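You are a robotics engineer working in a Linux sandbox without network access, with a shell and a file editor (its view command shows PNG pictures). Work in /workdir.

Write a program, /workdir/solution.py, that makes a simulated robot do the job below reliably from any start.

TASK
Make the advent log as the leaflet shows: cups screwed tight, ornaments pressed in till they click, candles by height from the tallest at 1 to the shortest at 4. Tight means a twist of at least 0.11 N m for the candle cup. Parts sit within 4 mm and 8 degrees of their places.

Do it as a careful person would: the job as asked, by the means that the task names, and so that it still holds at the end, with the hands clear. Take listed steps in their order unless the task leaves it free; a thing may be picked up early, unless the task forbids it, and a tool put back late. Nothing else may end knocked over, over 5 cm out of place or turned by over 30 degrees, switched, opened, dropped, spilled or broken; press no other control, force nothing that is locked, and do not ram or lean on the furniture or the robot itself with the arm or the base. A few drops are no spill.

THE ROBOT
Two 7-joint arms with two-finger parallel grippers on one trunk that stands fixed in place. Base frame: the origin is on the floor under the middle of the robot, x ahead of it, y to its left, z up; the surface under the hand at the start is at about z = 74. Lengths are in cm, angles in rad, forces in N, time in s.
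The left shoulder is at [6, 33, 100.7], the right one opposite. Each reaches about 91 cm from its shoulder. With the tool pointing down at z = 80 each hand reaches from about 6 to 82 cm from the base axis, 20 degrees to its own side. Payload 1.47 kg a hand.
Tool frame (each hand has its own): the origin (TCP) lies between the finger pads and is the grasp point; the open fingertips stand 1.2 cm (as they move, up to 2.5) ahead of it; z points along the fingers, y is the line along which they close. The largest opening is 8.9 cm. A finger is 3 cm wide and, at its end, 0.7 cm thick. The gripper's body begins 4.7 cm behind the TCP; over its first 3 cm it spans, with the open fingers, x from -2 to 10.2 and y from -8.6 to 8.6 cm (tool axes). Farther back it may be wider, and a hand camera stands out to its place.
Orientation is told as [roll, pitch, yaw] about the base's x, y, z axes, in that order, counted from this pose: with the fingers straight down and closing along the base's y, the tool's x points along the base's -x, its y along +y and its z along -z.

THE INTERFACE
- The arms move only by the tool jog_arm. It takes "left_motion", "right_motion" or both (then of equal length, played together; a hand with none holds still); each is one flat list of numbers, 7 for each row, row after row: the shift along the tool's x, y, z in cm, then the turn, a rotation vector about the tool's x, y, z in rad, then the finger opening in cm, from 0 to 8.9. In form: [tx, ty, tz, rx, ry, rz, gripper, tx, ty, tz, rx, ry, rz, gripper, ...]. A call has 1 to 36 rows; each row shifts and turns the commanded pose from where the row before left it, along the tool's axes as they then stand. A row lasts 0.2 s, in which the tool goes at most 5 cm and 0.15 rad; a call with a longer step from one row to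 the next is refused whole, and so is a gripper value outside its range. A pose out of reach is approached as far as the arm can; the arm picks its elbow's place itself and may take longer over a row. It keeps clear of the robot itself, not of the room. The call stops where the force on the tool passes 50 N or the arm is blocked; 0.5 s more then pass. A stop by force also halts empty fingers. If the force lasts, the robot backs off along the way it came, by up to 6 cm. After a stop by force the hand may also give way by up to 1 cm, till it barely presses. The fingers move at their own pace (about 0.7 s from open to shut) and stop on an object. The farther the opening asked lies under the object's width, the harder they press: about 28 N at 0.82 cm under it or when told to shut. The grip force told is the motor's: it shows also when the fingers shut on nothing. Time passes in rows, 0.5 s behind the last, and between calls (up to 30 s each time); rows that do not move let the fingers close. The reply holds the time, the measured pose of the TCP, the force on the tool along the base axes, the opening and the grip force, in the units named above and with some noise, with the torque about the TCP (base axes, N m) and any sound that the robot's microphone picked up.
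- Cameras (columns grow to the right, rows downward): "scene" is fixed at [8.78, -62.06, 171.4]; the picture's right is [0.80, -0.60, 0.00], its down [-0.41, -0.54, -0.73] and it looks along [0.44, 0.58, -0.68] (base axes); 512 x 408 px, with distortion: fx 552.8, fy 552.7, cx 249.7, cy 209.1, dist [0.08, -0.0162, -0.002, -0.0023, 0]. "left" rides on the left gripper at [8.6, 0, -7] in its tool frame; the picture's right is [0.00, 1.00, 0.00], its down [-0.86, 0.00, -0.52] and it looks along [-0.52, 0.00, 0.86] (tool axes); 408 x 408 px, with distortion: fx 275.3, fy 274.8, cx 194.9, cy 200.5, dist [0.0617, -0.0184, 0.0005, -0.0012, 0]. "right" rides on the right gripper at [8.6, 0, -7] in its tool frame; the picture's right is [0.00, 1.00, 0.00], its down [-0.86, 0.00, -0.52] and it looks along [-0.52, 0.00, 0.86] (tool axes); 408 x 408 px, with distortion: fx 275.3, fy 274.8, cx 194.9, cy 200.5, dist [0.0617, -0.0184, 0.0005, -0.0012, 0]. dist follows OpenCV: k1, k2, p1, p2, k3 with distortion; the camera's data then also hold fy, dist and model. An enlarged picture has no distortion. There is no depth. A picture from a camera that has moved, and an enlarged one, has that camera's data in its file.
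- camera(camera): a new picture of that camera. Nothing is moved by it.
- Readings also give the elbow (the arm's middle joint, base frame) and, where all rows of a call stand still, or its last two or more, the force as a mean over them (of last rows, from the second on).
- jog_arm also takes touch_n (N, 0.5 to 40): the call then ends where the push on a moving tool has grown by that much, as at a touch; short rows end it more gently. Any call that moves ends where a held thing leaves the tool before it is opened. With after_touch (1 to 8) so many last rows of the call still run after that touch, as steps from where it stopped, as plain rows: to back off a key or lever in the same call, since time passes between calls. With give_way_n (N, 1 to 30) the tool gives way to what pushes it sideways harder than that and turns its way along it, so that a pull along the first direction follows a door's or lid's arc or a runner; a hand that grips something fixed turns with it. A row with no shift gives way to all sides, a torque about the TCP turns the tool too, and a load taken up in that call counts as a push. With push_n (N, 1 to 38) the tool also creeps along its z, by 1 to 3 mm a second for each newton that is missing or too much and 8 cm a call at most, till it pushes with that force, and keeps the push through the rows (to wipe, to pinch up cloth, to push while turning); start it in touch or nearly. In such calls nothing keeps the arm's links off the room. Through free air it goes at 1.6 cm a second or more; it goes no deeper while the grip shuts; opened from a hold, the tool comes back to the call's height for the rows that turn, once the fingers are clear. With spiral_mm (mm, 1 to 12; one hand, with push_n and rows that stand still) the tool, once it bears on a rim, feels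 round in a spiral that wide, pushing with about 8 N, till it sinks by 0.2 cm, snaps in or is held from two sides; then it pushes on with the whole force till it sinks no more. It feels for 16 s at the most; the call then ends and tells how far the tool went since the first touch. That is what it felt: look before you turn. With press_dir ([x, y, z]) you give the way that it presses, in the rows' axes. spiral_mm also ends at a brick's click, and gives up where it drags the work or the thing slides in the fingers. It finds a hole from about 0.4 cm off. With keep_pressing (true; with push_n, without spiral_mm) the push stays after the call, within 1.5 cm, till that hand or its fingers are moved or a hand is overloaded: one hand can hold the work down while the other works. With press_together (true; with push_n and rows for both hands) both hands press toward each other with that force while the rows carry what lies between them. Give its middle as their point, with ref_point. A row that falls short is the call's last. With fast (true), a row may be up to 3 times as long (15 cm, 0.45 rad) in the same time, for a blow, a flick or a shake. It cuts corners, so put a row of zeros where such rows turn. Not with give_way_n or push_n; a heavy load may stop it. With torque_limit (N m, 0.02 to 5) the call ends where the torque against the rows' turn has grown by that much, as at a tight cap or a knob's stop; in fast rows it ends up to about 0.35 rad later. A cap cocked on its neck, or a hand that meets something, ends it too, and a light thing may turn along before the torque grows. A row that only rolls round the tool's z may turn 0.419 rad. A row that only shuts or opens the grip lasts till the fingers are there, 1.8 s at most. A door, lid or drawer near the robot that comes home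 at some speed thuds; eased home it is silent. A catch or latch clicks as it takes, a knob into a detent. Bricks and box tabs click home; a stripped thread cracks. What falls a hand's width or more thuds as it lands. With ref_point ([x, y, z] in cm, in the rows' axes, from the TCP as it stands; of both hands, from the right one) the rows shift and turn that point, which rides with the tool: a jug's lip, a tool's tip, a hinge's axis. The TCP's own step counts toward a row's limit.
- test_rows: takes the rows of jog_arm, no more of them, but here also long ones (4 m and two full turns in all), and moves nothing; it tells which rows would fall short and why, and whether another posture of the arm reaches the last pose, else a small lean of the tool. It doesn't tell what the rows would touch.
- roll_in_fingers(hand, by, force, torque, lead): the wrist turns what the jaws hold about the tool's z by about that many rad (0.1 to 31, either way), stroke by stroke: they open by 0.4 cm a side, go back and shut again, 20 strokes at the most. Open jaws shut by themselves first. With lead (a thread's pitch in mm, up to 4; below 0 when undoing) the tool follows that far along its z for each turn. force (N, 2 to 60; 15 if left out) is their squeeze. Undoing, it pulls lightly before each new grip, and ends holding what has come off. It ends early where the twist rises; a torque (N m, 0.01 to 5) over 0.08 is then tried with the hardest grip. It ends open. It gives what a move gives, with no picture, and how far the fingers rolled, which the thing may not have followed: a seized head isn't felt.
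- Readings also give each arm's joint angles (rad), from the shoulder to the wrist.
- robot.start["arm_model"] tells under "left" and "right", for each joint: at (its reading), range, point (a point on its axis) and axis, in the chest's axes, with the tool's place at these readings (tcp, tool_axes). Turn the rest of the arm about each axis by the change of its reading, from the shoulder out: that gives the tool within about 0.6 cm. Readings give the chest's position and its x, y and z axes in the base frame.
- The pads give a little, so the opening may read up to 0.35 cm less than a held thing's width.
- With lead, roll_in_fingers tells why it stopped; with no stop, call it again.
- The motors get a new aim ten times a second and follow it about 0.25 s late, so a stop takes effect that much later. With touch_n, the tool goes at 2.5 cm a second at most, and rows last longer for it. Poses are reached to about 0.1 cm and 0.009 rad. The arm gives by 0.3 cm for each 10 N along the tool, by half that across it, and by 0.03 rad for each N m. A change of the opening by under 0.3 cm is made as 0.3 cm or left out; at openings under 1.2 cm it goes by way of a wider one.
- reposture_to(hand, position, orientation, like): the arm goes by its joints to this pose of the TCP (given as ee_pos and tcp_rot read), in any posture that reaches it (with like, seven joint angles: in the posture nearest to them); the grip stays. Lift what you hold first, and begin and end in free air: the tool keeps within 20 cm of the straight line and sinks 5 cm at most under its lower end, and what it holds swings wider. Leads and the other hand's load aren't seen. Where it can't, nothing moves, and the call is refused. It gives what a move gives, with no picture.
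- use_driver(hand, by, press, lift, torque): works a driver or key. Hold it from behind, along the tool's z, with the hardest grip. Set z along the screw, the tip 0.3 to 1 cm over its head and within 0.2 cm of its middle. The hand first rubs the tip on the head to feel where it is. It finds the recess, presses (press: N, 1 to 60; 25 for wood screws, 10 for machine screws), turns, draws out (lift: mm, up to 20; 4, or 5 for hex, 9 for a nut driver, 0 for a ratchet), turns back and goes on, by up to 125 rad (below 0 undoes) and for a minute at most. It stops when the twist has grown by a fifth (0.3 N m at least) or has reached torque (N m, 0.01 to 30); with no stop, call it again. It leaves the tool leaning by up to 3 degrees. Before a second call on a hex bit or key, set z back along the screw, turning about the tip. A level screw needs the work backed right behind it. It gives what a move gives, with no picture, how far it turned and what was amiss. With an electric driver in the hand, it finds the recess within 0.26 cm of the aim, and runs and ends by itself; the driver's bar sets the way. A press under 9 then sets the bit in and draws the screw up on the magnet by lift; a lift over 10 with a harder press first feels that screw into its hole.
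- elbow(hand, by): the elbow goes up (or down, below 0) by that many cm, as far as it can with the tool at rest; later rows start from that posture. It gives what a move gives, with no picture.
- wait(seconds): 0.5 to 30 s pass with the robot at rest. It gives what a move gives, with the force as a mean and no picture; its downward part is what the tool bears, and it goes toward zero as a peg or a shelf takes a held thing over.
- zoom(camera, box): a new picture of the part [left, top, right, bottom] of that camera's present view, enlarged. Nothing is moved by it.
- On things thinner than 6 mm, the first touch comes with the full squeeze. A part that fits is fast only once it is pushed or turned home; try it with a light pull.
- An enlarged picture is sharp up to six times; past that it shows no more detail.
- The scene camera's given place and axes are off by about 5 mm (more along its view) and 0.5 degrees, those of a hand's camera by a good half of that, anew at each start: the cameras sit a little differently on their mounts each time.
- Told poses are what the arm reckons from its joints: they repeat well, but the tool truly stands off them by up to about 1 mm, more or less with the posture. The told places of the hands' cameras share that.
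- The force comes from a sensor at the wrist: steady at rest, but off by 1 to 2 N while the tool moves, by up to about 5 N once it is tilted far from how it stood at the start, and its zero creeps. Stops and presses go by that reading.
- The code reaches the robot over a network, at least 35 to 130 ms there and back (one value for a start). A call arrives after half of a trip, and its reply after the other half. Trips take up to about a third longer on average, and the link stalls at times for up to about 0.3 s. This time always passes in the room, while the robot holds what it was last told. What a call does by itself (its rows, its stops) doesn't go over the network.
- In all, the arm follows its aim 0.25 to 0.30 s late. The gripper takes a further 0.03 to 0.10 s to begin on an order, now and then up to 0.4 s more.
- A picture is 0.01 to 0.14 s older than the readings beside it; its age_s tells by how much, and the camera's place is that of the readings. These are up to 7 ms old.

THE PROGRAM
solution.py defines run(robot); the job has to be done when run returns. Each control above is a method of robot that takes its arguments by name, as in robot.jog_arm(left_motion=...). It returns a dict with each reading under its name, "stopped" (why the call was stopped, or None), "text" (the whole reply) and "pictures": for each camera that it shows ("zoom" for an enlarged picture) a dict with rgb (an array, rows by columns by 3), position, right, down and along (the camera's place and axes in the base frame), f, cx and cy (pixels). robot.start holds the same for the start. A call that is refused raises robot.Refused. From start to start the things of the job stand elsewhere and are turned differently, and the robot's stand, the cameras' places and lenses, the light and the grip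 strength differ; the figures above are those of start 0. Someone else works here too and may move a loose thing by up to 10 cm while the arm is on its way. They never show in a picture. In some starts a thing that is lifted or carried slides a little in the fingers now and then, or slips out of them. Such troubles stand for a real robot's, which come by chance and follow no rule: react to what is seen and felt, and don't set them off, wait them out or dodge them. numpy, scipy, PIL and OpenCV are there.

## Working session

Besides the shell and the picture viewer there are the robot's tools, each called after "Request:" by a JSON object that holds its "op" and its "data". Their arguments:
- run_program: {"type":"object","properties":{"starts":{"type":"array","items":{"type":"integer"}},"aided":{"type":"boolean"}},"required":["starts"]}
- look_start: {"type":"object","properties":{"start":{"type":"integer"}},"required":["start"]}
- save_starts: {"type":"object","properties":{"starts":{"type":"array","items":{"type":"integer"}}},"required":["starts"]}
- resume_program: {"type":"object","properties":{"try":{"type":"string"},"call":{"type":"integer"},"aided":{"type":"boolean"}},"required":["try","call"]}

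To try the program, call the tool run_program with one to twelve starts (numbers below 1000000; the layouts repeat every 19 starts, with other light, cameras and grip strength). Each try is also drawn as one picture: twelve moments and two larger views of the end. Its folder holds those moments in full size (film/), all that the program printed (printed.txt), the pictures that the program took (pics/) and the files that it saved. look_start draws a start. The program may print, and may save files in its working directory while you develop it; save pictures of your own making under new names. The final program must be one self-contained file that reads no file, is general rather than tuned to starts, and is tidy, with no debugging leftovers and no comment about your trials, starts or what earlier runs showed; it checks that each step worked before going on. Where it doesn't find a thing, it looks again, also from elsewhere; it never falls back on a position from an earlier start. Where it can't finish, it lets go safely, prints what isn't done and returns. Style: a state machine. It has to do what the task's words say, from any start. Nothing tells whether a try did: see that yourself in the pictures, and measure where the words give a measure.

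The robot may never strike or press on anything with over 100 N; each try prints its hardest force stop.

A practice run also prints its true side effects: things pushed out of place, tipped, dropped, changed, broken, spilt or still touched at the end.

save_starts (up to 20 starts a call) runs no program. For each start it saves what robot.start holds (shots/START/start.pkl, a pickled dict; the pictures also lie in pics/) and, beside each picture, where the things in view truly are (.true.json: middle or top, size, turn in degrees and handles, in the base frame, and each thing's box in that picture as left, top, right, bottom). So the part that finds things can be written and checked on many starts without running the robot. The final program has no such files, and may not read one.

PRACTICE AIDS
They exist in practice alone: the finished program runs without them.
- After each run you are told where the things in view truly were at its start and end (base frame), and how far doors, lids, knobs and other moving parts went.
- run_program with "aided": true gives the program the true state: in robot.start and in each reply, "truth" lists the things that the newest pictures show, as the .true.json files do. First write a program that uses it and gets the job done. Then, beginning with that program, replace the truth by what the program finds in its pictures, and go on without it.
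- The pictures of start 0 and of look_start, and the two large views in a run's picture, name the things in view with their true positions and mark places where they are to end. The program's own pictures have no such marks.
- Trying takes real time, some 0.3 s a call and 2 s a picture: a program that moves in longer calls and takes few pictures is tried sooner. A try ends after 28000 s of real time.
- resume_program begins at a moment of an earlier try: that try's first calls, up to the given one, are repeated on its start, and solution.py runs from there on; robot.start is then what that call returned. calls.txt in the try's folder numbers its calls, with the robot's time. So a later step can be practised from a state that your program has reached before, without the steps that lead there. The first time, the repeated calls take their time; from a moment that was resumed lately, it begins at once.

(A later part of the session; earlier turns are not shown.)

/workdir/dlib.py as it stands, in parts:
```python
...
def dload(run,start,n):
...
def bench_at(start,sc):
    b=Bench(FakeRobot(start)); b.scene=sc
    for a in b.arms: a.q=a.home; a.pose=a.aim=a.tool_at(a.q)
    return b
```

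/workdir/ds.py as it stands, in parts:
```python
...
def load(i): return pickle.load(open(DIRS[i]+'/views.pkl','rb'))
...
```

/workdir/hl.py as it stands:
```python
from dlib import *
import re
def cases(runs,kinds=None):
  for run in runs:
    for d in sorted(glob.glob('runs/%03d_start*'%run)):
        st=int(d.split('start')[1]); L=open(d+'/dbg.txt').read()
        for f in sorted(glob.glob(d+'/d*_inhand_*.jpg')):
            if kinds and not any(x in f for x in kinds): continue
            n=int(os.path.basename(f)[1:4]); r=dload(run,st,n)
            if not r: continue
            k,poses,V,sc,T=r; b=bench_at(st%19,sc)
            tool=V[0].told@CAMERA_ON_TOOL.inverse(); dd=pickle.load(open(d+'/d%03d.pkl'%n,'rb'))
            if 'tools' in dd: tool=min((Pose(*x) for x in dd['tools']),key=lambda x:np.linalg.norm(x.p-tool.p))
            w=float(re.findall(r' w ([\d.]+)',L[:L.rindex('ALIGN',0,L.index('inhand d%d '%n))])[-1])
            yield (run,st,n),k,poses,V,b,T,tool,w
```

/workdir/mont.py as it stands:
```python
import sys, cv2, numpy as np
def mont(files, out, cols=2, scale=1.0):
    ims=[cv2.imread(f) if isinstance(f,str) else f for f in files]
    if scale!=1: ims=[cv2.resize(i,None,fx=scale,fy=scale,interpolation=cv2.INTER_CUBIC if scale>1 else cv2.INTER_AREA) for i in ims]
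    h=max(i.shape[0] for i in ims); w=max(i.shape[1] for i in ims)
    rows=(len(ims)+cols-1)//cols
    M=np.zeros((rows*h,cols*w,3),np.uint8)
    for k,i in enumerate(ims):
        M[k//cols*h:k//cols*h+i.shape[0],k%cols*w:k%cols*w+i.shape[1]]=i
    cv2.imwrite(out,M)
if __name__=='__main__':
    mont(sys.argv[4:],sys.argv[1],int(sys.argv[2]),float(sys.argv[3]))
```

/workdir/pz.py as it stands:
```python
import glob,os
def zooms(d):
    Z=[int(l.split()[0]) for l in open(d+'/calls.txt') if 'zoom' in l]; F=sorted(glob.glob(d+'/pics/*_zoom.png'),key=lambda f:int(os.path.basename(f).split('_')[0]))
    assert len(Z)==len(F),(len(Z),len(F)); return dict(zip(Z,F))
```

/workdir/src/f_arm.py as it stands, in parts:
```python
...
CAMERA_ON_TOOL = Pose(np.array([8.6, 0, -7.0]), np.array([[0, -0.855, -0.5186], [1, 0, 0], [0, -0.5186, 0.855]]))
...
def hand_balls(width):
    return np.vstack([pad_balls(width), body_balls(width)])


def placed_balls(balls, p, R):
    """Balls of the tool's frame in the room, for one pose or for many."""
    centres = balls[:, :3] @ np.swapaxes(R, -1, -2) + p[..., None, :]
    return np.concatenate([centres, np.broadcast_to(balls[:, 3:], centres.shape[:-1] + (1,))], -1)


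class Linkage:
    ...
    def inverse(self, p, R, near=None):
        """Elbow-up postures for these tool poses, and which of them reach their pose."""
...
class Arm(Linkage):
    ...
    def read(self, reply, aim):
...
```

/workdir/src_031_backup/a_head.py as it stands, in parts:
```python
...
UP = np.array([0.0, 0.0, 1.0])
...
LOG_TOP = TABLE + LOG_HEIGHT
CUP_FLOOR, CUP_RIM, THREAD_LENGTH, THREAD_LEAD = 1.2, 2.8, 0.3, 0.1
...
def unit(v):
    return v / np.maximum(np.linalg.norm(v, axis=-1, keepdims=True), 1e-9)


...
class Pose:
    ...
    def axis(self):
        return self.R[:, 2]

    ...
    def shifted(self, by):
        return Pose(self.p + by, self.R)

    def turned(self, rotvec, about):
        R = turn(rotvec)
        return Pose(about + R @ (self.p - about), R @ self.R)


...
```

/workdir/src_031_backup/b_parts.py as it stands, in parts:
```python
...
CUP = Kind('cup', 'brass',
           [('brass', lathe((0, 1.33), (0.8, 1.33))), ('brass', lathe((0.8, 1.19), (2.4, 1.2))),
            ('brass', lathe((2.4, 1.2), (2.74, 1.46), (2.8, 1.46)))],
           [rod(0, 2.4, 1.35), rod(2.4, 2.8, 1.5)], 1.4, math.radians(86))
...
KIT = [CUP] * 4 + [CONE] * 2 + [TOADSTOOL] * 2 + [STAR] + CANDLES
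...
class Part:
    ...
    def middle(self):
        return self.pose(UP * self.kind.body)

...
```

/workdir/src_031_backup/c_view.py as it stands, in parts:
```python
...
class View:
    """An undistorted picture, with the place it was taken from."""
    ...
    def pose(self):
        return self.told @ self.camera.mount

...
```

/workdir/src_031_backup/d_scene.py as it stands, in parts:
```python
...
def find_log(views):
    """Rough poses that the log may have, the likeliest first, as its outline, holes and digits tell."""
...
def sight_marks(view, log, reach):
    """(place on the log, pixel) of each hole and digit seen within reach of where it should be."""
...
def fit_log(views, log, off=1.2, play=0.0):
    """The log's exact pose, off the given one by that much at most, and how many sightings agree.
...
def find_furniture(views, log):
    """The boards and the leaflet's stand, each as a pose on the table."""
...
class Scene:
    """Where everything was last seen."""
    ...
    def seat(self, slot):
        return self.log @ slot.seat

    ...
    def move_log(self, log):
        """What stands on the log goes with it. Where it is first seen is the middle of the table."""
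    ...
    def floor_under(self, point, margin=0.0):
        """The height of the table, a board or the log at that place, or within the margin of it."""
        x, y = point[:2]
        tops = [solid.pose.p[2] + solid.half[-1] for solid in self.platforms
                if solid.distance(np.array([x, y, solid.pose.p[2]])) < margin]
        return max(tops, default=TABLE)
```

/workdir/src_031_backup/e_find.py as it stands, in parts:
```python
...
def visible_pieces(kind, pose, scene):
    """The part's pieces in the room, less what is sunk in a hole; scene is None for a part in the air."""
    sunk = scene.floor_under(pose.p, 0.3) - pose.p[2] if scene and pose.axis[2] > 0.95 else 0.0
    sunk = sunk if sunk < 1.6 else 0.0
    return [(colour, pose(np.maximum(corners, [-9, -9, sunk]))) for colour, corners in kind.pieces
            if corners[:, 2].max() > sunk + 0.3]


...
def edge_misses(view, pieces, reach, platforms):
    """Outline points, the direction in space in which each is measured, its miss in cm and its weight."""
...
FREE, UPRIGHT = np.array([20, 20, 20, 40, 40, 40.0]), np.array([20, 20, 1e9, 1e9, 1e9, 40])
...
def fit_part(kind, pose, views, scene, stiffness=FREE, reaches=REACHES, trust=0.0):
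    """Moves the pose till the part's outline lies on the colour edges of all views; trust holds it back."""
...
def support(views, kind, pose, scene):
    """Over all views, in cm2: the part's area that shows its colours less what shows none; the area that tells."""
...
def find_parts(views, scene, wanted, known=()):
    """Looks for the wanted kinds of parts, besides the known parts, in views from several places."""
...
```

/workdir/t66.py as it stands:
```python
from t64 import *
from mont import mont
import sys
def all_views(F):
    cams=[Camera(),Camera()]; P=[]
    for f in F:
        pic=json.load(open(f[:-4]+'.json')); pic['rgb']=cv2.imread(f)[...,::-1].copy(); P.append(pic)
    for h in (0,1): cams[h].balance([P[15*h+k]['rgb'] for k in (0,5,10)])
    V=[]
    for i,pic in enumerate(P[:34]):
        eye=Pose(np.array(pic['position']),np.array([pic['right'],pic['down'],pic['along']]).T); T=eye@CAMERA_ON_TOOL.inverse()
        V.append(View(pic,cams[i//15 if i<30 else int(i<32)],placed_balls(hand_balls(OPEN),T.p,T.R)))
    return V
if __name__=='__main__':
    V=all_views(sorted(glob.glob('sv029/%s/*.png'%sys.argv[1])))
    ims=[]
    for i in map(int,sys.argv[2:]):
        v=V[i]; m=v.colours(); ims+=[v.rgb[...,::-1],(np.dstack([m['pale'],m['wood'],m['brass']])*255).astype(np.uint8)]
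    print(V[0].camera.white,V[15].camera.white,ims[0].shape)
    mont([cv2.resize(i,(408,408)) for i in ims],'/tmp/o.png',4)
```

View /tmp/o.png

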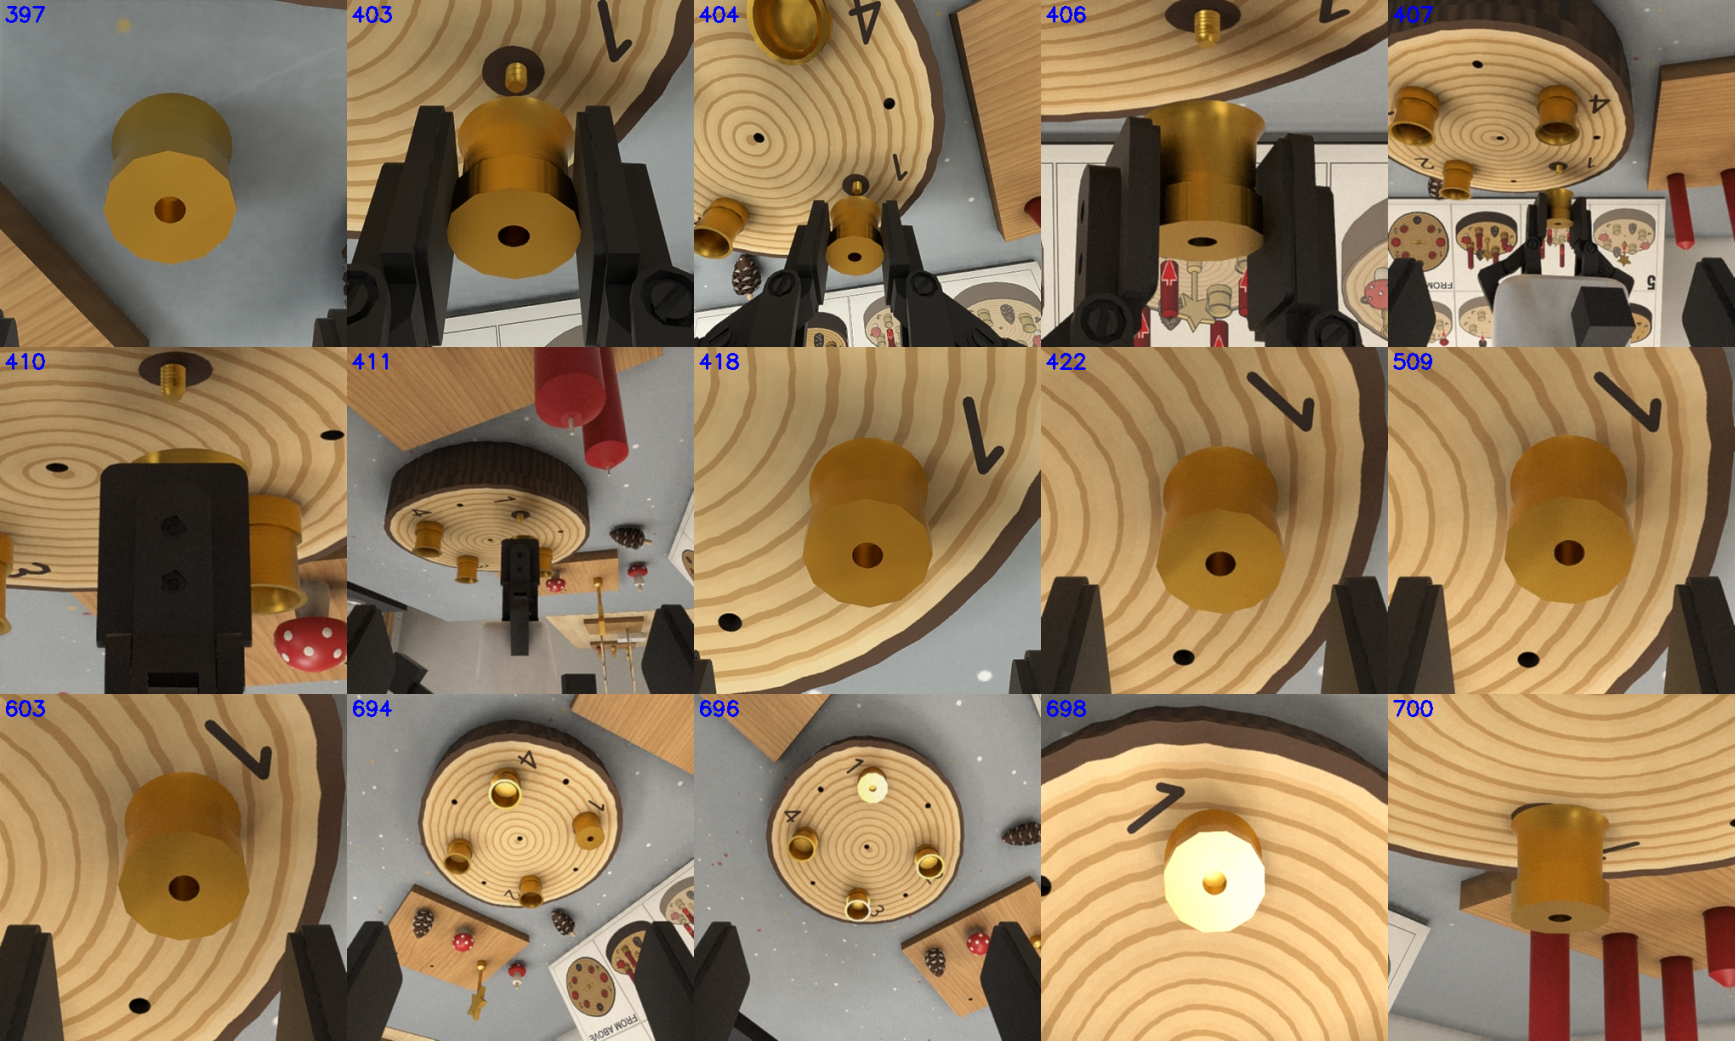

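```bash
cd /workdir; cat src/g_plan.py
```

```text
# ---------------------------------------------------------------- room to move

PAD_MARGIN, BODY_MARGIN, ARM_MARGIN = 0.1, 0.4, 1.0
BACK_WALL = 97.0
FAR = 4.0
BACK_OFF, ABOVE = 7.0, 4.0


class Room:
    """What an arm has to keep clear of, and tool poses that it had better not use again."""

    def __init__(self, solids, balls=(), shunned=()):
        self.solids, self.balls, self.shunned = solids, balls, shunned

    def gap(self, balls):
        """The least distance of each set of balls from anything, up to FAR."""
        x, y, z, radius = balls.reshape(-1, 4).T.astype(np.float32)
        gap = np.minimum(np.minimum(z - TABLE + 0.05, BACK_WALL - x) - radius, FAR)
        points, low, size = np.stack([x, y, z], 1), z - radius - FAR, radius + FAR
        for solid in self.solids:
            extent = np.abs(solid.pose.R) @ (solid.half if len(solid.half) == 3 else (solid.half[0], *solid.half))
            (cx, cy, cz), (ex, ey, ez) = solid.pose.p, extent
            near = np.flatnonzero((low < cz + ez) & (abs(x - cx) < size + ex) & (abs(y - cy) < size + ey))
            gap[near] = np.minimum(gap[near], solid.distance(points[near]) - radius[near])
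        if len(self.balls):
            near = np.flatnonzero((radius > 1.5) & np.all(abs(points - self.balls[:, :3].mean(0))
                                                         < np.ptp(self.balls[:, :3], axis=0) + 12, 1))
            apart = cdist(points[near], self.balls[:, :3]) - self.balls[:, 3] - 1.5
            gap[near] = np.minimum(gap[near], apart.min(1) - radius[near])
        return gap.reshape(balls.shape[:-1]).min(-1)

    def reluctance(self, p, R):
        """The extra cost of tool poses that are much like shunned ones."""
        return sum(2.5 * ((np.linalg.norm(p - tool.p, axis=-1) < 2) & (np.sum(R * tool.R, (-2, -1)) > 2.8))
                   for tool in self.shunned)


def padded_hand(width, load=None):
    """The hand's balls with their margins, and those of what it holds."""
    balls = [pad_balls(width) + [0, 0, 0, PAD_MARGIN], body_balls(width) + [0, 0, 0, BODY_MARGIN]]
    return np.vstack(balls + ([] if load is None else [load]))


def part_balls(kind, pose):
    """A part in that pose, as balls."""
    balls = []
    for solid in kind.solids:
        radius, half = solid.half
        reach = max(half - radius / 2, 0)
        centres = (pose @ solid.pose)(np.outer(np.linspace(-reach, reach, 1 + math.ceil(2 * reach)), UP))
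        balls.append(np.c_[centres, np.full(len(centres), radius)])
    return np.vstack(balls)


def posture_gaps(arm, room, q, hand):
    p, R, _, _ = arm.forward(q)
    return np.minimum(room.gap(placed_balls(hand, p, R)), room.gap(arm.arm_balls(q)) - ARM_MARGIN)


def postures(arm, room, p, R):
    """For tool poses: a posture for each, and its strain (infinite where there is none with room for the arm)."""
    q, reached = arm.inverse(p, R)
    reached &= room.gap(arm.arm_balls(q)) > ARM_MARGIN
    return q, np.where(reached, arm.strain(q), np.inf)


def line_posture(arm, room, q, goal, hand=None):
    """The posture after a straight move of the tool from posture q; None if the move does not work."""
    p = np.linspace(arm.tool_at(q).p, goal.p, 5)[1:]
    R = np.tile(goal.R, (len(p), 1, 1))
    path, reached = arm.inverse(p, R, q)
    inside = np.all(arm.spare(path) > 0.03) and 0.5 < path[:, 3].min() and path[:, 3].max() < 3.05
    clear = hand is None or (room.gap(placed_balls(hand, p, R)).min() > -0.05
                             and room.gap(arm.arm_balls(path)).min() > ARM_MARGIN - 0.05)
    return path[-1] if reached.all() and inside and clear else None


def way_back(arm, room, opening):
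    """Where the hand can withdraw to from what it lets go: back along its axis or, failing that, more upward."""
    back, inward = -arm.aim.axis, unit((arm.shoulder - arm.aim.p) * [1, 1, 0])
    goals = [arm.aim.shifted(BACK_OFF * unit(way)) for way in (back, back + UP, back + inward / 2, UP, UP + inward / 2)]
    return next((goal for hand in (padded_hand(opening), None) for goal in goals
                 if line_posture(arm, room, arm.q, goal, hand) is not None), goals[0])


def shifted_postures(arm, q, shifts):
    """The postures with the tool shifted in these ways, and which of them the arm can take."""
    pose = arm.tool_at(q)
    options, reached = arm.inverse(pose.p + shifts, np.tile(pose.R, (len(shifts), 1, 1)), q)
    return options, reached & (arm.spare(options) > 0.02) & (options[:, 3] > 0.6)


def raised(arm, q, height):
    """A posture with the tool that much higher, drawn back toward the shoulder as far as it has to be."""
    back = unit((arm.shoulder - arm.tool_at(q).p) * [1, 1, 0])
    options, possible = shifted_postures(arm, q, UP * height + np.outer([0, 2, 4, 7, 10, 14], back))
    return options[possible][:1]


def find_way(arm, room, start, goal, hand, barred=()):
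    """Postures to pass, joint by joint, from start to goal, without the barred legs; None if there is no way."""
    ends = np.array([start, goal])
    gaps, places = posture_gaps(arm, room, ends, hand), arm.forward(ends)[0]
    least = np.minimum(gaps, 0.6 * gaps) - 0.05

    def clear(a, b):
        path = np.linspace(a, b, 3 + int(np.abs(b - a).max() / 0.04))
        p = arm.forward(path)[0]
        swing = np.linalg.norm(p - np.linspace(p[0], p[-1], len(p)), axis=1).max()
        wanted = np.minimum((least + 0.12 * cdist(p, places)).min(1), 1.8)
        return (swing < 17 and p[:, 2].min() > p[[0, -1], 2].min() - 4
                and np.all(posture_gaps(arm, room, path, hand) > wanted))

    def search(stops):
        stops = np.vstack([ends, np.array(stops)[posture_gaps(arm, room, np.array(stops), hand) > least.min()]])
        lengths = cdist(stops, stops, 'chebyshev') + cdist(*[arm.forward(stops)[0]] * 2) / 25 + 0.4
        for leg in barred:
            lengths[np.ix_(*(cdist(leg, stops, 'chebyshev') < 0.2))] = np.inf
        clear_leg = functools.cache(lambda i, j: clear(stops[i], stops[j]))
        for _ in range(8 * len(stops)):
            reach, before = dijkstra(lengths, indices=0, return_predecessors=True)
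            if np.isinf(reach[1]):
                break
            way = [1]
            while way[0]:
                way.insert(0, before[way[0]])
            blocked = [leg for leg in zip(way, way[1:]) if not clear_leg(*sorted(leg))]
            if not blocked:
                return stops[way[1:]]
            for i, j in blocked:
                lengths[i, j] = lengths[j, i] = np.inf
        return None

    lifted = [q for end in ends for height in (3, 6, 10, 15, 22) for q in raised(arm, end, height)]
    way = search([arm.home, *lifted])
    if way is None:
        high = [arm.home, *(q - np.eye(7)[1] * rise for q in ends for rise in (0.25, 0.5)), *lifted[2::2]]
        mixed = [np.where(joints, a, b) for a, b in itertools.permutations(high, 2)
                 for joints in (np.arange(7) == 0, np.arange(7) == 6)]
        aside = [shifted_postures(arm, end, grid((-9, 0, 9), (-13, 0, 13), (5, 15))) for end in ends]
        way = search([*lifted, *high, *mixed, *(q for options, possible in aside for q in options[possible])])
    return way


def screened(room, point, eyes):
    """How badly things get in the way when the point is seen from each of the eyes, from 0 to 1."""
    along = np.geomspace(1.0, 18, 16)
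    lines = point + unit(eyes - point)[:, None] * along[:, None]
    gaps = [solid.distance(lines) for solid in room.solids]
    gaps.append((cdist(lines.reshape(-1, 3), room.balls[:, :3]) - room.balls[:, 3]).min(1).reshape(lines.shape[:2]))
    return ramp(np.min(gaps, 0) / np.minimum(0.25 * along, 1.5), 1, 0).max(1)


def viewpoints(arm, room, screens, points, seen_from, held):
    """The best few postures for a clear look at the points, across the lines along which they have been seen.

    A held part is looked at from farther off, and from low enough to see its foot."""
    point = np.mean(points, 0)
    poses = [arm.pose] + [viewpoint(point, *way) for way in itertools.product(
        (30, 38) if held else (20, 27, 36), np.radians(np.arange(0, 360, 15)), np.radians((23, 32, 42, 54, 68)))]
    p, R = np.array([pose.p for pose in poses]), np.array([pose.R for pose in poses])
    q, cost = postures(arm, room, p, R)
    q[0], cost[0] = arm.q, 0 if arm.box_round(point, 1, rim=0.3) else np.inf
    eyes = p + R @ CAMERA_ON_TOOL.p
    lines = unit(eyes - point)
    cost += np.linalg.norm(eyes - point, axis=1) / 20 + 0.4 * np.abs(q - arm.q).max(1) + 0.5 * (np.arange(len(q)) > 0)
    cost += 7 * np.mean([screened(screens, each, eyes) for each in points], 0) + 7 * held * ramp(lines[:, 2], 0.5, 0.87)
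    cost += np.where(room.gap(placed_balls(padded_hand(OPEN), p, R)) > 2, 0, np.inf)
    for eye in seen_from:
        alike = lines @ unit(eye - point)
        cost += 5 * alike ** 2 + 6 * ramp(alike, 0.9, 0.98)
    for _ in range(5):
        if np.isfinite(cost.min()):
            best = q[cost.argmin()]
            cost[np.abs(q - best).max(1) < 0.5] = np.inf
            yield best


# ---------------------------------------------------------------- ways to hold a part

SPINS = np.radians(np.arange(0, 360, 15))
LEANS = (0, 7, 14, 22, 32, 45, 55, 63, 69, 75, 83, 92, 103, 115, 130, 145, 160, 180)
PEG_ENTRY = 0.6


@dataclass
class Grip:
    """A place on a part where the pads can close."""
    height: float
    width: float
    depths: tuple           # how far the fingertips may reach past it
    spins: tuple = None     # from which sides, in degrees; None for all
    cost: float = 0.0


def grips_of(kind):
    if kind is STAR:
        return [Grip(8.3, 0.79, (1.0, 2.0), (0, 180)), Grip(9.12, 4.87, (0.15, 0.28, 0.8), (90, 270), 1.0),
                Grip(4.4, 0.55, (0.35, 1.0), None, 1.0), Grip(1.7, 1.55, (0.3, 0.55, 1.0), None, 1.5)]
    if kind in CANDLES:
        return [Grip(max(kind.length - 3.1, 3.0), 1.97, (0.5, 1.0, 1.6))]
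    return [{CUP: Grip(2.7, 2.9, (0.6, 1.2, 1.9)), CONE: Grip(2.5, 2.88, (0.5, 0.85, 1.2)),
             TOADSTOOL: Grip(3.2, 3.28, (0.5, 1.0, 1.5))}[kind]]


@dataclass
class Holds:
    """Tool poses in a part's frame: one row for each way to hold it, one column for each spin round its axis."""
    p: np.ndarray
    R: np.ndarray
    width: np.ndarray
    cost: np.ndarray

    @property
    def lean(self):
        return angle_between(self.R[:, 0, :, 2], -UP)

    def pose(self, index):
        return Pose(self.p[index], self.R[index])


@functools.cache
def holds_of(kind):
    poses, widths, costs = [], [], []
    for grip in grips_of(kind):
        sides = np.where(np.isin(np.degrees(SPINS).round(), grip.spins) | (grip.spins is None), 0, np.inf)
        for lean, side, depth, off in itertools.product(LEANS, (0, np.pi), grip.depths, (0, -0.3, 0.3, -0.7, 0.7)):
            if not (lean in (0, 180) and (side or off)):
                R = turn([0, math.radians(lean), 0]) @ FINGERS_DOWN @ turn(UP * side)
                poses.append(Pose(UP * grip.height - R @ [off, 0, fingertip(grip.width) - depth], R))
                widths.append(grip.width)
                costs.append(sides + grip.cost + min(0.9 / depth, 3.0) + abs(off) + min(lean, 90) / 45)
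    spins = turn(np.outer(SPINS, UP))
    holds = Holds(np.einsum('sij,hj->hsi', spins, [pose.p for pose in poses]),
                  spins @ np.array([pose.R for pose in poses])[:, None], np.array(widths), np.array(costs))
    for width in set(widths):
        rows = holds.width == width
        balls = placed_balls(padded_hand(width + 0.6), holds.p[rows], holds.R[rows])
        gap = np.min([solid.distance(balls[..., :3]) for solid in kind.solids], 0) - balls[..., 3]
        holds.cost[rows] += np.where(gap.min(-1) > -0.05, 0, np.inf)
    return holds


class Station:
    """What each hold costs one arm with the part in one pose, and the posture and opening that go with it."""

    def __init__(self, arm, room, kind, pose, wanted):
        self.arm, self.room, self.kind, self.pose, self.holds = arm, room, kind, pose, holds_of(kind)
        p, R = pose(self.holds.p), pose.R @ self.holds.R
        self.cost, self.opening = np.full(p.shape[:2], np.inf), np.zeros(p.shape[:2])
        self.q = np.zeros((*p.shape[:2], 7))
        wanted = (wanted & np.isfinite(self.holds.cost) & (R[..., 2, 2] < 0.06)
                  & (np.linalg.norm(p - 24 * R[..., 2] - arm.shoulder, axis=-1) < 74))
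        for width in set(self.holds.width):
            rows = wanted & (self.holds.width == width)[:, None]
            rows[rows] = Room([]).gap(placed_balls(padded_hand(width), p[rows], R[rows])) > 0
            shut = room.gap(placed_balls(padded_hand(width), p[rows], R[rows]))
            rows[rows], shut = shut > 0, shut[shut > 0]
            for play, price in ((0.7, 1.5), (1.5, 0.0)):
                gap = np.minimum(shut, room.gap(placed_balls(padded_hand(width + play), p[rows], R[rows])))
                cost = np.where(gap > 0, price + 1.5 * ramp(gap, 0.5, 0), np.inf)
                self.opening[rows] = np.where(cost < self.cost[rows], width + play, self.opening[rows])
                self.cost[rows] = np.minimum(cost, self.cost[rows])
        rows = np.isfinite(self.cost)
        if rows.any():
            self.q[rows], strain = postures(arm, room, p[rows], R[rows])
            self.cost[rows] += strain + 2.5 * (1 + R[rows][:, 2, 2]) + ramp(-arm.side * pose.p[1], 8, 18)
        self.cost += room.reluctance(p, R)

    def tool(self, index):
        return self.pose @ self.holds.pose(index)

    def before(self, index):
        """The posture from which the open hand comes in along its axis; None if it cannot."""
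        tool = self.tool(index)
        return line_posture(self.arm, self.room, self.q[index], tool.shifted(-BACK_OFF * tool.axis),
                            padded_hand(self.opening[index]))

    def above(self, index):
        """The posture with the part lifted clear; None if it cannot be lifted."""
        return line_posture(self.arm, self.room, self.q[index], self.tool(index).shifted(UP * lift_of(self.kind)),
                            padded_hand(self.holds.width[index[0]]))

    def works(self, index):
        if self.before(index) is None or self.above(index) is None:
            self.cost[index] = np.inf
        return np.isfinite(self.cost[index])


def lift_of(kind):
    return 3.2 if kind in CANDLES else 2.4


# ---------------------------------------------------------------- choosing the next move

@dataclass
class Goal:
    """A pose to bring a part to."""
    pose: Pose
    depth: float = 0.0      # how far it has then sunk into a hole or a cup, or over a stud
    slot: Slot = None
    lean: float = np.pi     # how far the hand may lean from the part's axis


@dataclass
class Transfer:
    cost: float
    part: Part
    goal: Goal
    pick: Station
    take: tuple
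    place: Station
    put: tuple

    def passable(self):
        """Whether the arm finds its way to the part, and on with it."""
        arm, room, holds = self.pick.arm, self.pick.room, self.pick.holds
        empty = padded_hand(self.pick.opening[self.take])
        loaded = padded_hand(holds.width[self.take[0]], part_balls(self.part.kind, holds.pose(self.take).inverse()))
        with_part = Room(room.solids + self.part.solids, room.balls)
        return (find_way(arm, with_part, arm.home, self.pick.before(self.take), empty) is not None
                and find_way(arm, room, self.pick.above(self.take), self.place.above(self.put), loaded) is not None)


def best_transfer(part, goal, pick):
    """The cheapest hold that works both where the part is and at its goal; None if there is none."""
    rows = np.isfinite(pick.cost).any(1) & (pick.holds.lean < goal.lean)
    if not rows.any():
        return None
    place = Station(pick.arm, pick.room, part.kind, goal.pose, rows[:, None])
    keyed = part.kind is STAR and (goal.slot or not goal.depth)
    spins = np.arange(len(SPINS))
    extra = np.where(bool(keyed) & ((spins[:, None] - spins) % (len(SPINS) // 2) > 0), np.inf, 0)
    extra = extra + 0.1 * np.abs(pick.q[:, :, None, 6] - place.q[:, None, :, 6])
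    for _ in range(60):
        cost = (pick.cost + pick.holds.cost)[:, :, None] + place.cost[:, None, :] + extra
        hold, take, put = peak(-cost)
        if not np.isfinite(cost[hold, take, put]):
            break
        if pick.works((hold, take)) and place.works((hold, put)):
            return Transfer(cost[hold, take, put], part, goal, pick, (hold, take), place, (hold, put))
    return None


class Planner:
    """Finds a part's next move: to its slot, else to stand upright elsewhere, to lie better or to lie in the open."""

    def __init__(self, scene, rooms, part):
        self.scene, self.rooms, self.part, self.kind = scene, rooms, part, part.kind
        self.levels = (self.slot_goals, self.upright_goals, self.lying_goals, self.open_goals)

    def picks(self, pose):
        return [Station(arm, room, self.kind, pose, True) for arm, room in self.rooms.items()]

    def start(self):
        return self.picks(self.part.frame)

    def vacant(self, pose):
        return all(np.linalg.norm((part.pose.p - pose.p)[:2]) > 2 for part in self.scene.parts if part is not self.part)

    def slot_goals(self, _):
        rise, depth = {'cup': (THREAD_LENGTH, STUD_HEIGHT - THREAD_LENGTH),
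                       'candle': (0, CUP_RIM - CUP_FLOOR)}.get(self.kind.family, (PEG_LENGTH - PEG_ENTRY, PEG_ENTRY))
        return [Goal(self.scene.seat(slot).shifted(UP * rise), depth, slot, 0.6 if self.kind is CUP else np.pi)
                for slot in self.scene.slots if slot.kind is self.kind and not slot.part
                and (self.kind in CANDLES or self.vacant(self.scene.seat(slot)))]

    def in_the_open(self, arm, R):
        """The goal of resting on the table, turned as given, where there is most room."""
        spots = grid(np.arange(36, 50, 2.0), np.arange(6, 40, 2.0) * arm.side, [TABLE + 1])
        room = np.min([solid.distance(spots) for solid in self.rooms[arm].solids], 0)
        merit = np.minimum(room, 11) - 0.1 * np.linalg.norm(spots - [46, 20 * arm.side, TABLE], axis=1)
        x, y, _ = spots[merit.argmax()] - R[:, 2] * self.kind.length / 2
        return Goal(Pose(np.array([x, y, TABLE - (self.kind.corners @ R[2]).min()]), R))

    def upright_goals(self, arm):
        if self.kind.family in ('cup', 'candle'):
            return [self.in_the_open(arm, np.eye(3))]
        holes = [self.scene.seat(slot) for slot in self.scene.slots if slot.kind.name in HOLES]
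        return [Goal(hole.shifted(UP * (PEG_LENGTH - PEG_ENTRY)), PEG_ENTRY) for hole in holes if self.vacant(hole)]

    def lying_goals(self, arm):
        return [self.in_the_open(arm, leaning(self.kind.lying, heading, np.pi / 2)) for heading in SPINS[::3]]

    def open_goals(self, arm):
        goals = [self.in_the_open(arm, turn(UP * heading) @ self.part.frame.R) for heading in SPINS[::6]]
        return [goal for goal in goals if np.linalg.norm(goal.pose.p - self.part.pose.p) > 6]

    def transfers(self, picks, goals_for):
        found = (best_transfer(self.part, goal, pick) for pick in picks if np.isfinite(pick.cost).any()
                 for goal in goals_for(pick.arm))
        return sorted(filter(None, found), key=lambda transfer: transfer.cost)

    def best(self, level):
        """The cheapest move to a goal of that level from which the part can go on to a better one."""
        for transfer in filter(Transfer.passable, self.transfers(self.start, self.levels[level])):
            if level in (0, 3):
                return transfer
            onward = self.picks(left_at(transfer).frame)
            if any(self.transfers(onward, goals_for) for goals_for in self.levels[:level]):
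                return transfer
        return None


def left_at(transfer):
    """The part as it will rest at its goal."""
    pose = transfer.place.tool(transfer.put) @ transfer.place.holds.pose(transfer.take).inverse()
    if transfer.goal.depth == PEG_ENTRY:
        pose = pose.shifted(UP * (PEG_ENTRY - transfer.part.kind.loose))
    return Part(transfer.part.kind, pose)


@dataclass
class Nudge:
    """A push with the shut fingers: the posture above its start, the tool's pose at its start and its stroke."""
    cost: float
    arm: Arm
    q: np.ndarray
    tool: Pose
    stroke: np.ndarray


def slides(room, part):
    """Shifts over the ground for which the part has room, each with the room that it has then."""
    points = part.pose(part.kind.corners[::3])
    for way, length in itertools.product(turn(np.outer(SPINS, UP))[:, :, 0], (4, 8)):
        path = points + way * np.arange(length + 1)[:, None, None]
        gaps = np.min([solid.distance(path) for solid in room.solids], (0, 2))
        if gaps.min() > min(gaps[0], 0) - 0.25 and np.all(np.abs(path[-1, :, :2] - WORK_AREA.mean(0)) < (25, 48)):
            yield way * length, gaps[-1]


def nudge_for(arm, room, part, shift):
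    """The best way for the arm to push the part by that shift, from behind its middle; None if there is none."""
    way, hand, top = unit(shift), padded_hand(0), part.pose(part.kind.corners)[:, 2].max()
    back, height, yaw, *lean = grid(np.arange(1.5, part.kind.length + 2, 0.5), np.arange(TABLE + 0.3, top - 0.4, 0.3),
                                    np.arange(4) * np.pi / 2 + math.atan2(way[1], way[0]), *[span(0.4, 0.2)] * 2).T
    R = turn(np.c_[(*lean, 0 * yaw)]) @ turn(np.outer(yaw, UP)) @ FINGERS_DOWN
    p = np.c_[part.middle[:2] - np.outer(back, way[:2]), height] - R[:, :, 2] * fingertip(0)
    pads = placed_balls(pad_balls(0), p, R)
    before, after = (np.min([solid.distance(pads[..., :3] + way * k) - pads[..., 3] for solid in part.solids], (0, 2))
                     for k in (0, 1.2))
    rows = np.flatnonzero((before > 0.25) & (after < -0.22))
    stroke, with_part = shift + 0.5 * way, Room(room.solids + part.solids, room.balls)
    for move, around in [(UP * k, with_part) for k in (0, 2, ABOVE)] + [(stroke * k / 6, room) for k in range(1, 7)]:
        rows = rows[around.gap(placed_balls(hand, p[rows] + move, R[rows])) > 0.02]
    if len(rows):
        p, R = p[rows], R[rows]
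        q, strain = postures(arm, room, p + UP * ABOVE, R)
        strain += postures(arm, room, p + stroke, R)[1]
        cost = height[rows] + 2 * np.hypot(*lean)[rows] + strain + room.reluctance(p, R)
        k = cost.argmin()
        if np.isfinite(cost[k]):
            return Nudge(cost[k], arm, q[k], Pose(p[k], R[k]), stroke)
    return None


def best_nudge(planner):
    """A push that brings the planner's part to where it can be taken in most ways; None if there is none."""
    def merit(slide):
        shift, spare = slide
        holds = sum(np.isfinite(pick.cost).sum() for pick in planner.picks(part.frame.shifted(shift)))
        return math.log1p(holds) + 0.3 * min(spare, 4) - 0.1 * np.linalg.norm(shift)

    part, rooms = planner.part, planner.rooms
    for shift, _ in sorted(slides(next(iter(rooms.values())), part), key=merit, reverse=True):
        nudges = [nudge for arm, room in rooms.items() if (nudge := nudge_for(arm, room, part, shift))]
        if nudges:
            return min(nudges, key=lambda nudge: nudge.cost)
    return None


def from_above(arm, room, point, opening, leans, about_own_axis=False):
    """Ways to put the fingertips on a point from above, over nearly a full clockwise turn about the vertical.

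    For each lean: the tool's poses, the postures above them and their strains."""
    heading, turns = math.atan2(*(point - arm.shoulder)[1::-1]), turn(np.outer(np.pi - span(2.8, 0.1), UP))
    for lean in np.radians(leans):
        R = turn([0, -lean, 0]) @ turns if about_own_axis else turns @ turn([0, lean, 0])
        R = turn(UP * heading) @ R @ FINGERS_DOWN
        p = point - R[:, :, 2] * fingertip(opening)
        q, strain = postures(arm, room, p - ABOVE * R[:, :, 2], R)
        strain += postures(arm, room, p, R)[1]
        strain += np.where(room.gap(placed_balls(padded_hand(opening), p, R)) > 0, 10 * lean, np.inf)
        yield [Pose(*pose) for pose in zip(p, R)], q, strain


def longest_run(usable):
    runs = [list(run) for good, run in itertools.groupby(range(len(usable)), usable.__getitem__) if good]
    return max(runs, key=len, default=[])
```

```bash
cd /workdir && cat src/b_parts.py; python3 - <<'E'
from pz import *; from mont import *
Z=zooms('/workdir/runs/031_start360'); print([k for k in Z if 45<k<125 or 165<k<215 or 245<k<305])
ks=[k for k in Z if 53<k<64 or 112<k<122 or 176<k<190 or 250<k<256 or 272<k<280]
ims=[]
for k in ks:
    im=cv2.imread(Z[k]); cv2.putText(im,str(k),(5,25),0,.8,(255,0,0),2); ims.append(im)
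mont(ims,'/tmp/o.png',5,.7)
E
```

```text
# ---------------------------------------------------------------- the parts

@dataclass(eq=False)
class Kind:
    """A part's shape. Its z runs from its foot to its head."""
    name: str
    colour: str
    pieces: list        # (colour, corners of a convex piece)
    solids: list        # what the hand has to keep clear of
    body: float         # height of the middle of what shows its colour
    lying: float        # tilt at which it rests on its side
    loose: float = 1.0  # how deep its peg goes into the log before it has to be pressed

    @property
    def family(self):
        return self.name.split()[-1]

    @property
    def corners(self):
        return np.vstack([corners for _, corners in self.pieces])

    @property
    def length(self):
        return self.corners[:, 2].max()


def star_points(middle, outer, inner, thickness):
    for k in range(5):
        a = (k + np.array([0, -0.5, 0, 0.5])) * 2 * np.pi / 5
        r = np.array([0, inner, outer, inner])
        yield 'brass', np.vstack([np.c_[r * np.sin(a), np.full(4, y), middle + r * np.cos(a)]
                                  for y in (-thickness / 2, thickness / 2)])


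def candle(name, height):
    return Kind(name + ' candle', 'red', [('red', lathe((0, 0.98), (height - 0.7, 0.98), (height, 0.28)))],
                [rod(0, height - 0.2, 1.0)], height / 2, math.pi / 2)


PEG = ('peg', lathe((0, 0.2), (0.12, 0.28), (PEG_LENGTH, 0.28)))
CUP = Kind('cup', 'brass',
           [('brass', lathe((0, 1.33), (0.8, 1.33))), ('brass', lathe((0.8, 1.19), (2.4, 1.2))),
            ('brass', lathe((2.4, 1.2), (2.74, 1.46), (2.8, 1.46)))],
           [rod(0, 2.4, 1.35), rod(2.4, 2.8, 1.5)], 1.4, math.radians(86))
CONE = Kind('cone', 'brown',
            [PEG, ('brown', lathe((1.15, 0.75), (1.6, 1.3), (2.3, 1.41), (3.2, 1.32), (4.4, 0.96), (5.47, 0.28)))],
            [rod(0, 1.1, 0.3), rod(1.1, 4.0, 1.45), rod(4.0, 5.5, 1.0)], 3.0, math.radians(105))
TOADSTOOL = Kind('toadstool', 'red',
                 [PEG, ('pale', lathe((1.1, 0.77), (1.6, 0.8), (3.05, 0.58))),
                  ('red', lathe((3.05, 1.63), (3.4, 1.6), (3.95, 1.37), (4.45, 0.88), (4.7, 0.25)))],
                 [rod(0, 1.1, 0.3), rod(1.1, 3.0, 0.8), rod(3.0, 4.0, 1.65), rod(4.0, 4.7, 1.2)], 3.7,
                 math.radians(99), 0.55)
STAR = Kind('star', 'brass',
            [PEG, ('brass', lathe((1.1, 0.77), (2.25, 0.77), (2.6, 0.28))), ('brass', lathe((2.6, 0.27), (7.5, 0.27))),
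             *star_points(8.33, 2.56, 1.17, 0.78)],
            [rod(0, 7.5, 0.3), rod(1.1, 2.4, 0.8), Solid(Pose(8.33 * UP, turn([np.pi / 2, 0, 0])), (2.5, 0.4))],
            8.33, math.radians(93))
CANDLES = [candle('tallest', 12.5), candle('tall', 10.0), candle('short', 7.5), candle('shortest', 5.0)]
KIT = [CUP] * 4 + [CONE] * 2 + [TOADSTOOL] * 2 + [STAR] + CANDLES


@dataclass(eq=False)
class Part:
    kind: Kind
    pose: Pose
    views: list = field(default_factory=list)

    @property
    def middle(self):
        return self.pose(UP * self.kind.body)

    @property
    def tilt(self):
        return angle_between(self.pose.axis, UP)

    @property
    def solids(self):
        return [solid.moved(self.pose) for solid in self.kind.solids]

    @property
    def frame(self):
        """Its pose; for a round part, spun so that y is level."""
        if self.kind is STAR:
            return self.pose
        return Pose(self.pose.p, leaning(self.tilt, math.atan2(self.pose.axis[1], self.pose.axis[0])))
[46, 48, 51, 53, 57, 63, 64, 66, 67, 69, 70, 79, 83, 117, 166, 169, 171, 174, 176, 180, 183, 187, 193, 194, 196, 197, 199, 200, 207, 211, 252, 259, 260, 263, 264, 266, 267, 273, 277, 283, 284, 286, 287, 290, 291, 298, 302]
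```

View /tmp/o.png

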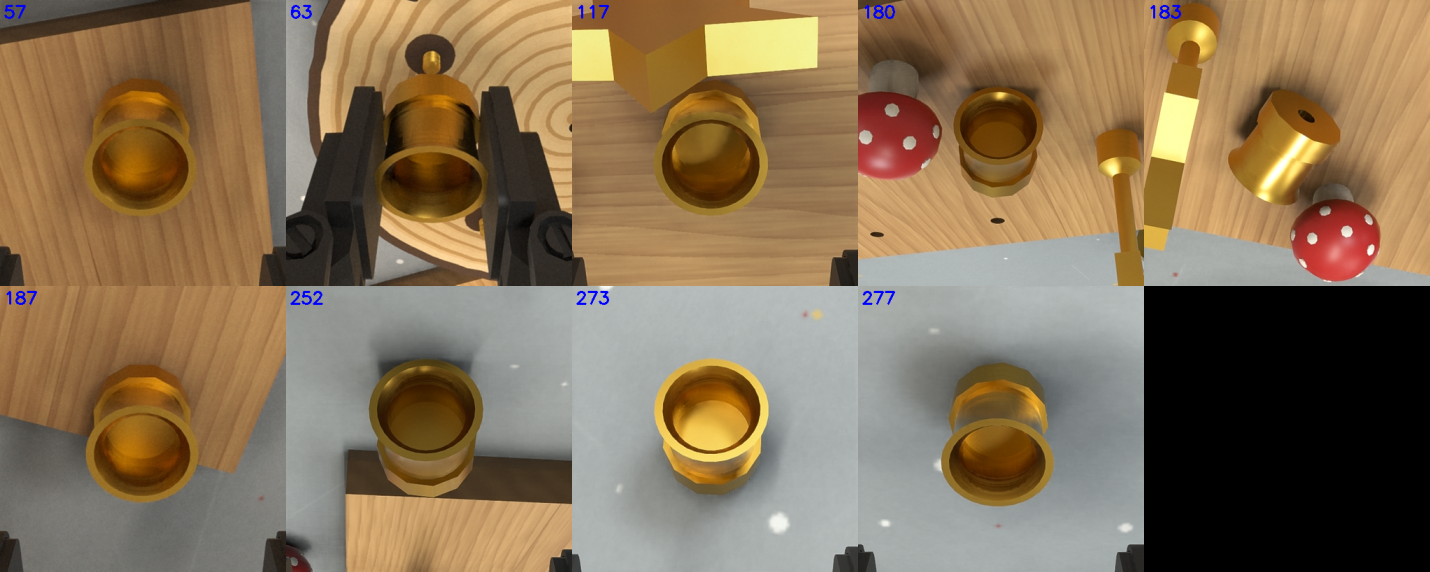

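```bash
cd /workdir; cat > t72.py <<'E'
from hl import *
from t66 import all_views
from pz import zooms
def ratio(V,pose,sc):
    up=fit_part(CUP,pose,V,sc,UPRIGHT); dn=fit_part(CUP,up.turned(up.R[:,0]*np.pi,up(UP*CUP.body)),V,sc,UPRIGHT)
    def miss(p):
        r=np.vstack([edge_misses(v,visible_pieces(CUP,p,sc),.3,sc.platforms) for v in V]); return np.average(np.minimum(abs(r[:,6]),.15),weights=r[:,7]+1e-9)
    return support(V,CUP,dn,sc)[0]/support(V,CUP,up,sc)[0],miss(up),miss(dn)
def view_of(f,cam):
    pic=json.load(open(f[:-4]+'.json')); pic['rgb']=cv2.imread(f)[...,::-1].copy()
    eye=Pose(np.array(pic['position']),np.array([pic['right'],pic['down'],pic['along']]).T); T=eye@CAMERA_ON_TOOL.inverse()
    return View(pic,cam,placed_balls(hand_balls(4.2),T.p,T.R)),T
def scene360():
    Z=zooms('runs/031_start360'); V=all_views([Z[k] for k in Z if 344<k<394]); Q=[v for i,v in enumerate(V[:30]) if i%5]; close=V[30:]
    log=max(find_log(close),key=lambda log:sum(len(sight_marks(v,log,1.2)) for v in close)); sc=Scene(); log,n=fit_log(Q+close,log,play=.3); sc.move_log(log)
    sc.boards,sc.leaflet=find_furniture(V[:30:5],sc.log); sc.parts=find_parts(Q+close,sc,KIT)
    return Z,V,sc
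if __name__=='__main__':
  if sys.argv[1]=='360':
    Z,V,sc=scene360(); cups=[p for p in sc.parts if p.kind is CUP]; print([(p.middle.round(1),round(np.degrees(p.tilt))) for p in cups])
    b=bench_at(360%19,sc); cup=min(cups,key=lambda p:p.middle[2])
    for k,h in ((397,1),(418,1),(422,0),(509,0),(603,0)):
        v,T=view_of(Z[k],V[15*h].camera)
        for z in ((0,) if k==397 else (0,THREAD_LENGTH)):
            if k>400: cup.pose=sc.seat(sc.slots[0]).shifted(UP*z)
            b.read(v,cup); print(k,z,np.round(ratio([v],cup.pose,sc),3))
  else:
    R=[]
    for run in map(int,sys.argv[1:]):
        for d in sorted(glob.glob('runs/%03d_start*'%run)):
            st=int(d.split('start')[1]); b=None
            for f in sorted(glob.glob(d+'/d*_confirm_cup.jpg')):
                r=dload(run,st,int(os.path.basename(f)[1:4]))
                if not r: continue
                k,poses,V,sc,T=r
                if poses[1] is None or len(V)>1 or poses[0].axis[2]<.99: continue
                b=b or bench_at(st%19,sc); b.scene=sc; part=min(sc.parts,key=lambda p:np.linalg.norm(p.pose.p-poses[0].p)); b.read(V[0],part)
                R.append((sc.floor_under(poses[0].p)==LOG_TOP,*ratio(V,poses[0],sc),np.degrees(np.arcsin(unit(V[0].pose.p-part.middle)[2]))))
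                if R[-1][1]>.99: print(f,np.round(R[-1],3))
    R=np.array(R)
    for on in (0,1):
        a=R[R[:,0]==on]; print('on log',on,len(a),'ratio',np.percentile(a[:,1],[0,5,50,95,100]),'miss up/dn',np.percentile(a[:,2]/a[:,3],[0,5,50,95,100]),'elev',np.percentile(a[:,4],[0,5,50,95,100]).round())
E
(python3 t72.py 360 > /tmp/a.txt 2>&1; python3 t72.py 19 20 >> /tmp/a.txt 2>&1 ) & python3 t72.py 21 23 26 > /tmp/b.txt 2>&1; wait; tail -n 40 /tmp/a.txt /tmp/b.txt
```

```text
==> /tmp/a.txt <==
[(array([52.2,  4.9, 79.9]), 0), (array([ 66.3, -13. ,  75.4]), 0), (array([52.3, -4.5, 79.9]), 0), (array([61.7, -4.4, 79.9]), 0)]
397 0 [1.06  0.052 0.015]
418 0 [1.039 0.044 0.022]
418 0.3 [1.046 0.05  0.023]
422 0 [1.036 0.049 0.03 ]
422 0.3 [1.049 0.048 0.022]
509 0 [1.039 0.048 0.028]
509 0.3 [1.05  0.052 0.023]
603 0 [1.045 0.046 0.023]
603 0.3 [1.053 0.053 0.026]
runs/019_start212/d023_confirm_cup.jpg [ 0.     1.037  0.053  0.049 55.178]
runs/019_start212/d025_confirm_cup.jpg [ 1.     1.035  0.066  0.064 54.886]
on log 0 66 ratio [0.92  0.948 0.963 0.978 1.037] miss up/dn [0.174 0.209 0.34  0.511 1.094] elev [42. 55. 62. 69. 83.]
on log 1 152 ratio [0.949 0.958 0.969 0.978 1.035] miss up/dn [0.159 0.311 0.418 0.57  1.03 ] elev [27. 31. 58. 66. 86.]

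==> /tmp/b.txt <==
runs/021_start235/d010_confirm_cup.jpg [ 0.     1.005  0.035  0.045 62.13 ]
runs/021_start242/d013_confirm_cup.jpg [ 1.     0.993  0.037  0.05  63.937]
runs/021_start246/d004_confirm_cup.jpg [ 1.     0.996  0.06   0.081 61.1  ]
runs/021_start246/d019_confirm_cup.jpg [ 0.     1.009  0.048  0.054 55.497]
runs/021_start246/d021_confirm_cup.jpg [ 1.     1.035  0.07   0.061 55.929]
runs/021_start265/d014_confirm_cup.jpg [ 1.     1.016  0.056  0.051 61.136]
runs/021_start265/d019_confirm_cup.jpg [ 0.     1.008  0.031  0.053 54.923]
runs/021_start265/d021_confirm_cup.jpg [ 1.     1.035  0.078  0.069 55.61 ]
runs/023_start279/d007_confirm_cup.jpg [ 0.     1.001  0.03   0.053 60.796]
runs/023_start279/d024_confirm_cup.jpg [ 1.     1.061  0.094  0.095 55.156]
runs/023_start281/d002_confirm_cup.jpg [ 0.     0.994  0.024  0.046 61.114]
runs/023_start284/d006_confirm_cup.jpg [ 0.     1.004  0.028  0.042 61.293]
runs/023_start284/d019_confirm_cup.jpg [ 1.     1.029  0.056  0.052 54.586]
runs/026_start304/d005_confirm_cup.jpg [ 0.     0.992  0.032  0.051 54.299]
runs/026_start310/d007_confirm_cup.jpg [ 1.     1.001  0.046  0.052 61.425]
runs/026_start317/d022_confirm_cup.jpg [ 1.     1.051  0.088  0.083 54.591]
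on log 0 124 ratio [0.935 0.946 0.964 0.99  1.009] miss up/dn [0.165 0.224 0.362 0.602 0.981] elev [25. 54. 62. 69. 84.]
on log 1 255 ratio [0.948 0.959 0.97  0.982 1.061] miss up/dn [0.235 0.3   0.415 0.682 1.152] elev [27. 31. 57. 68. 76.]
```

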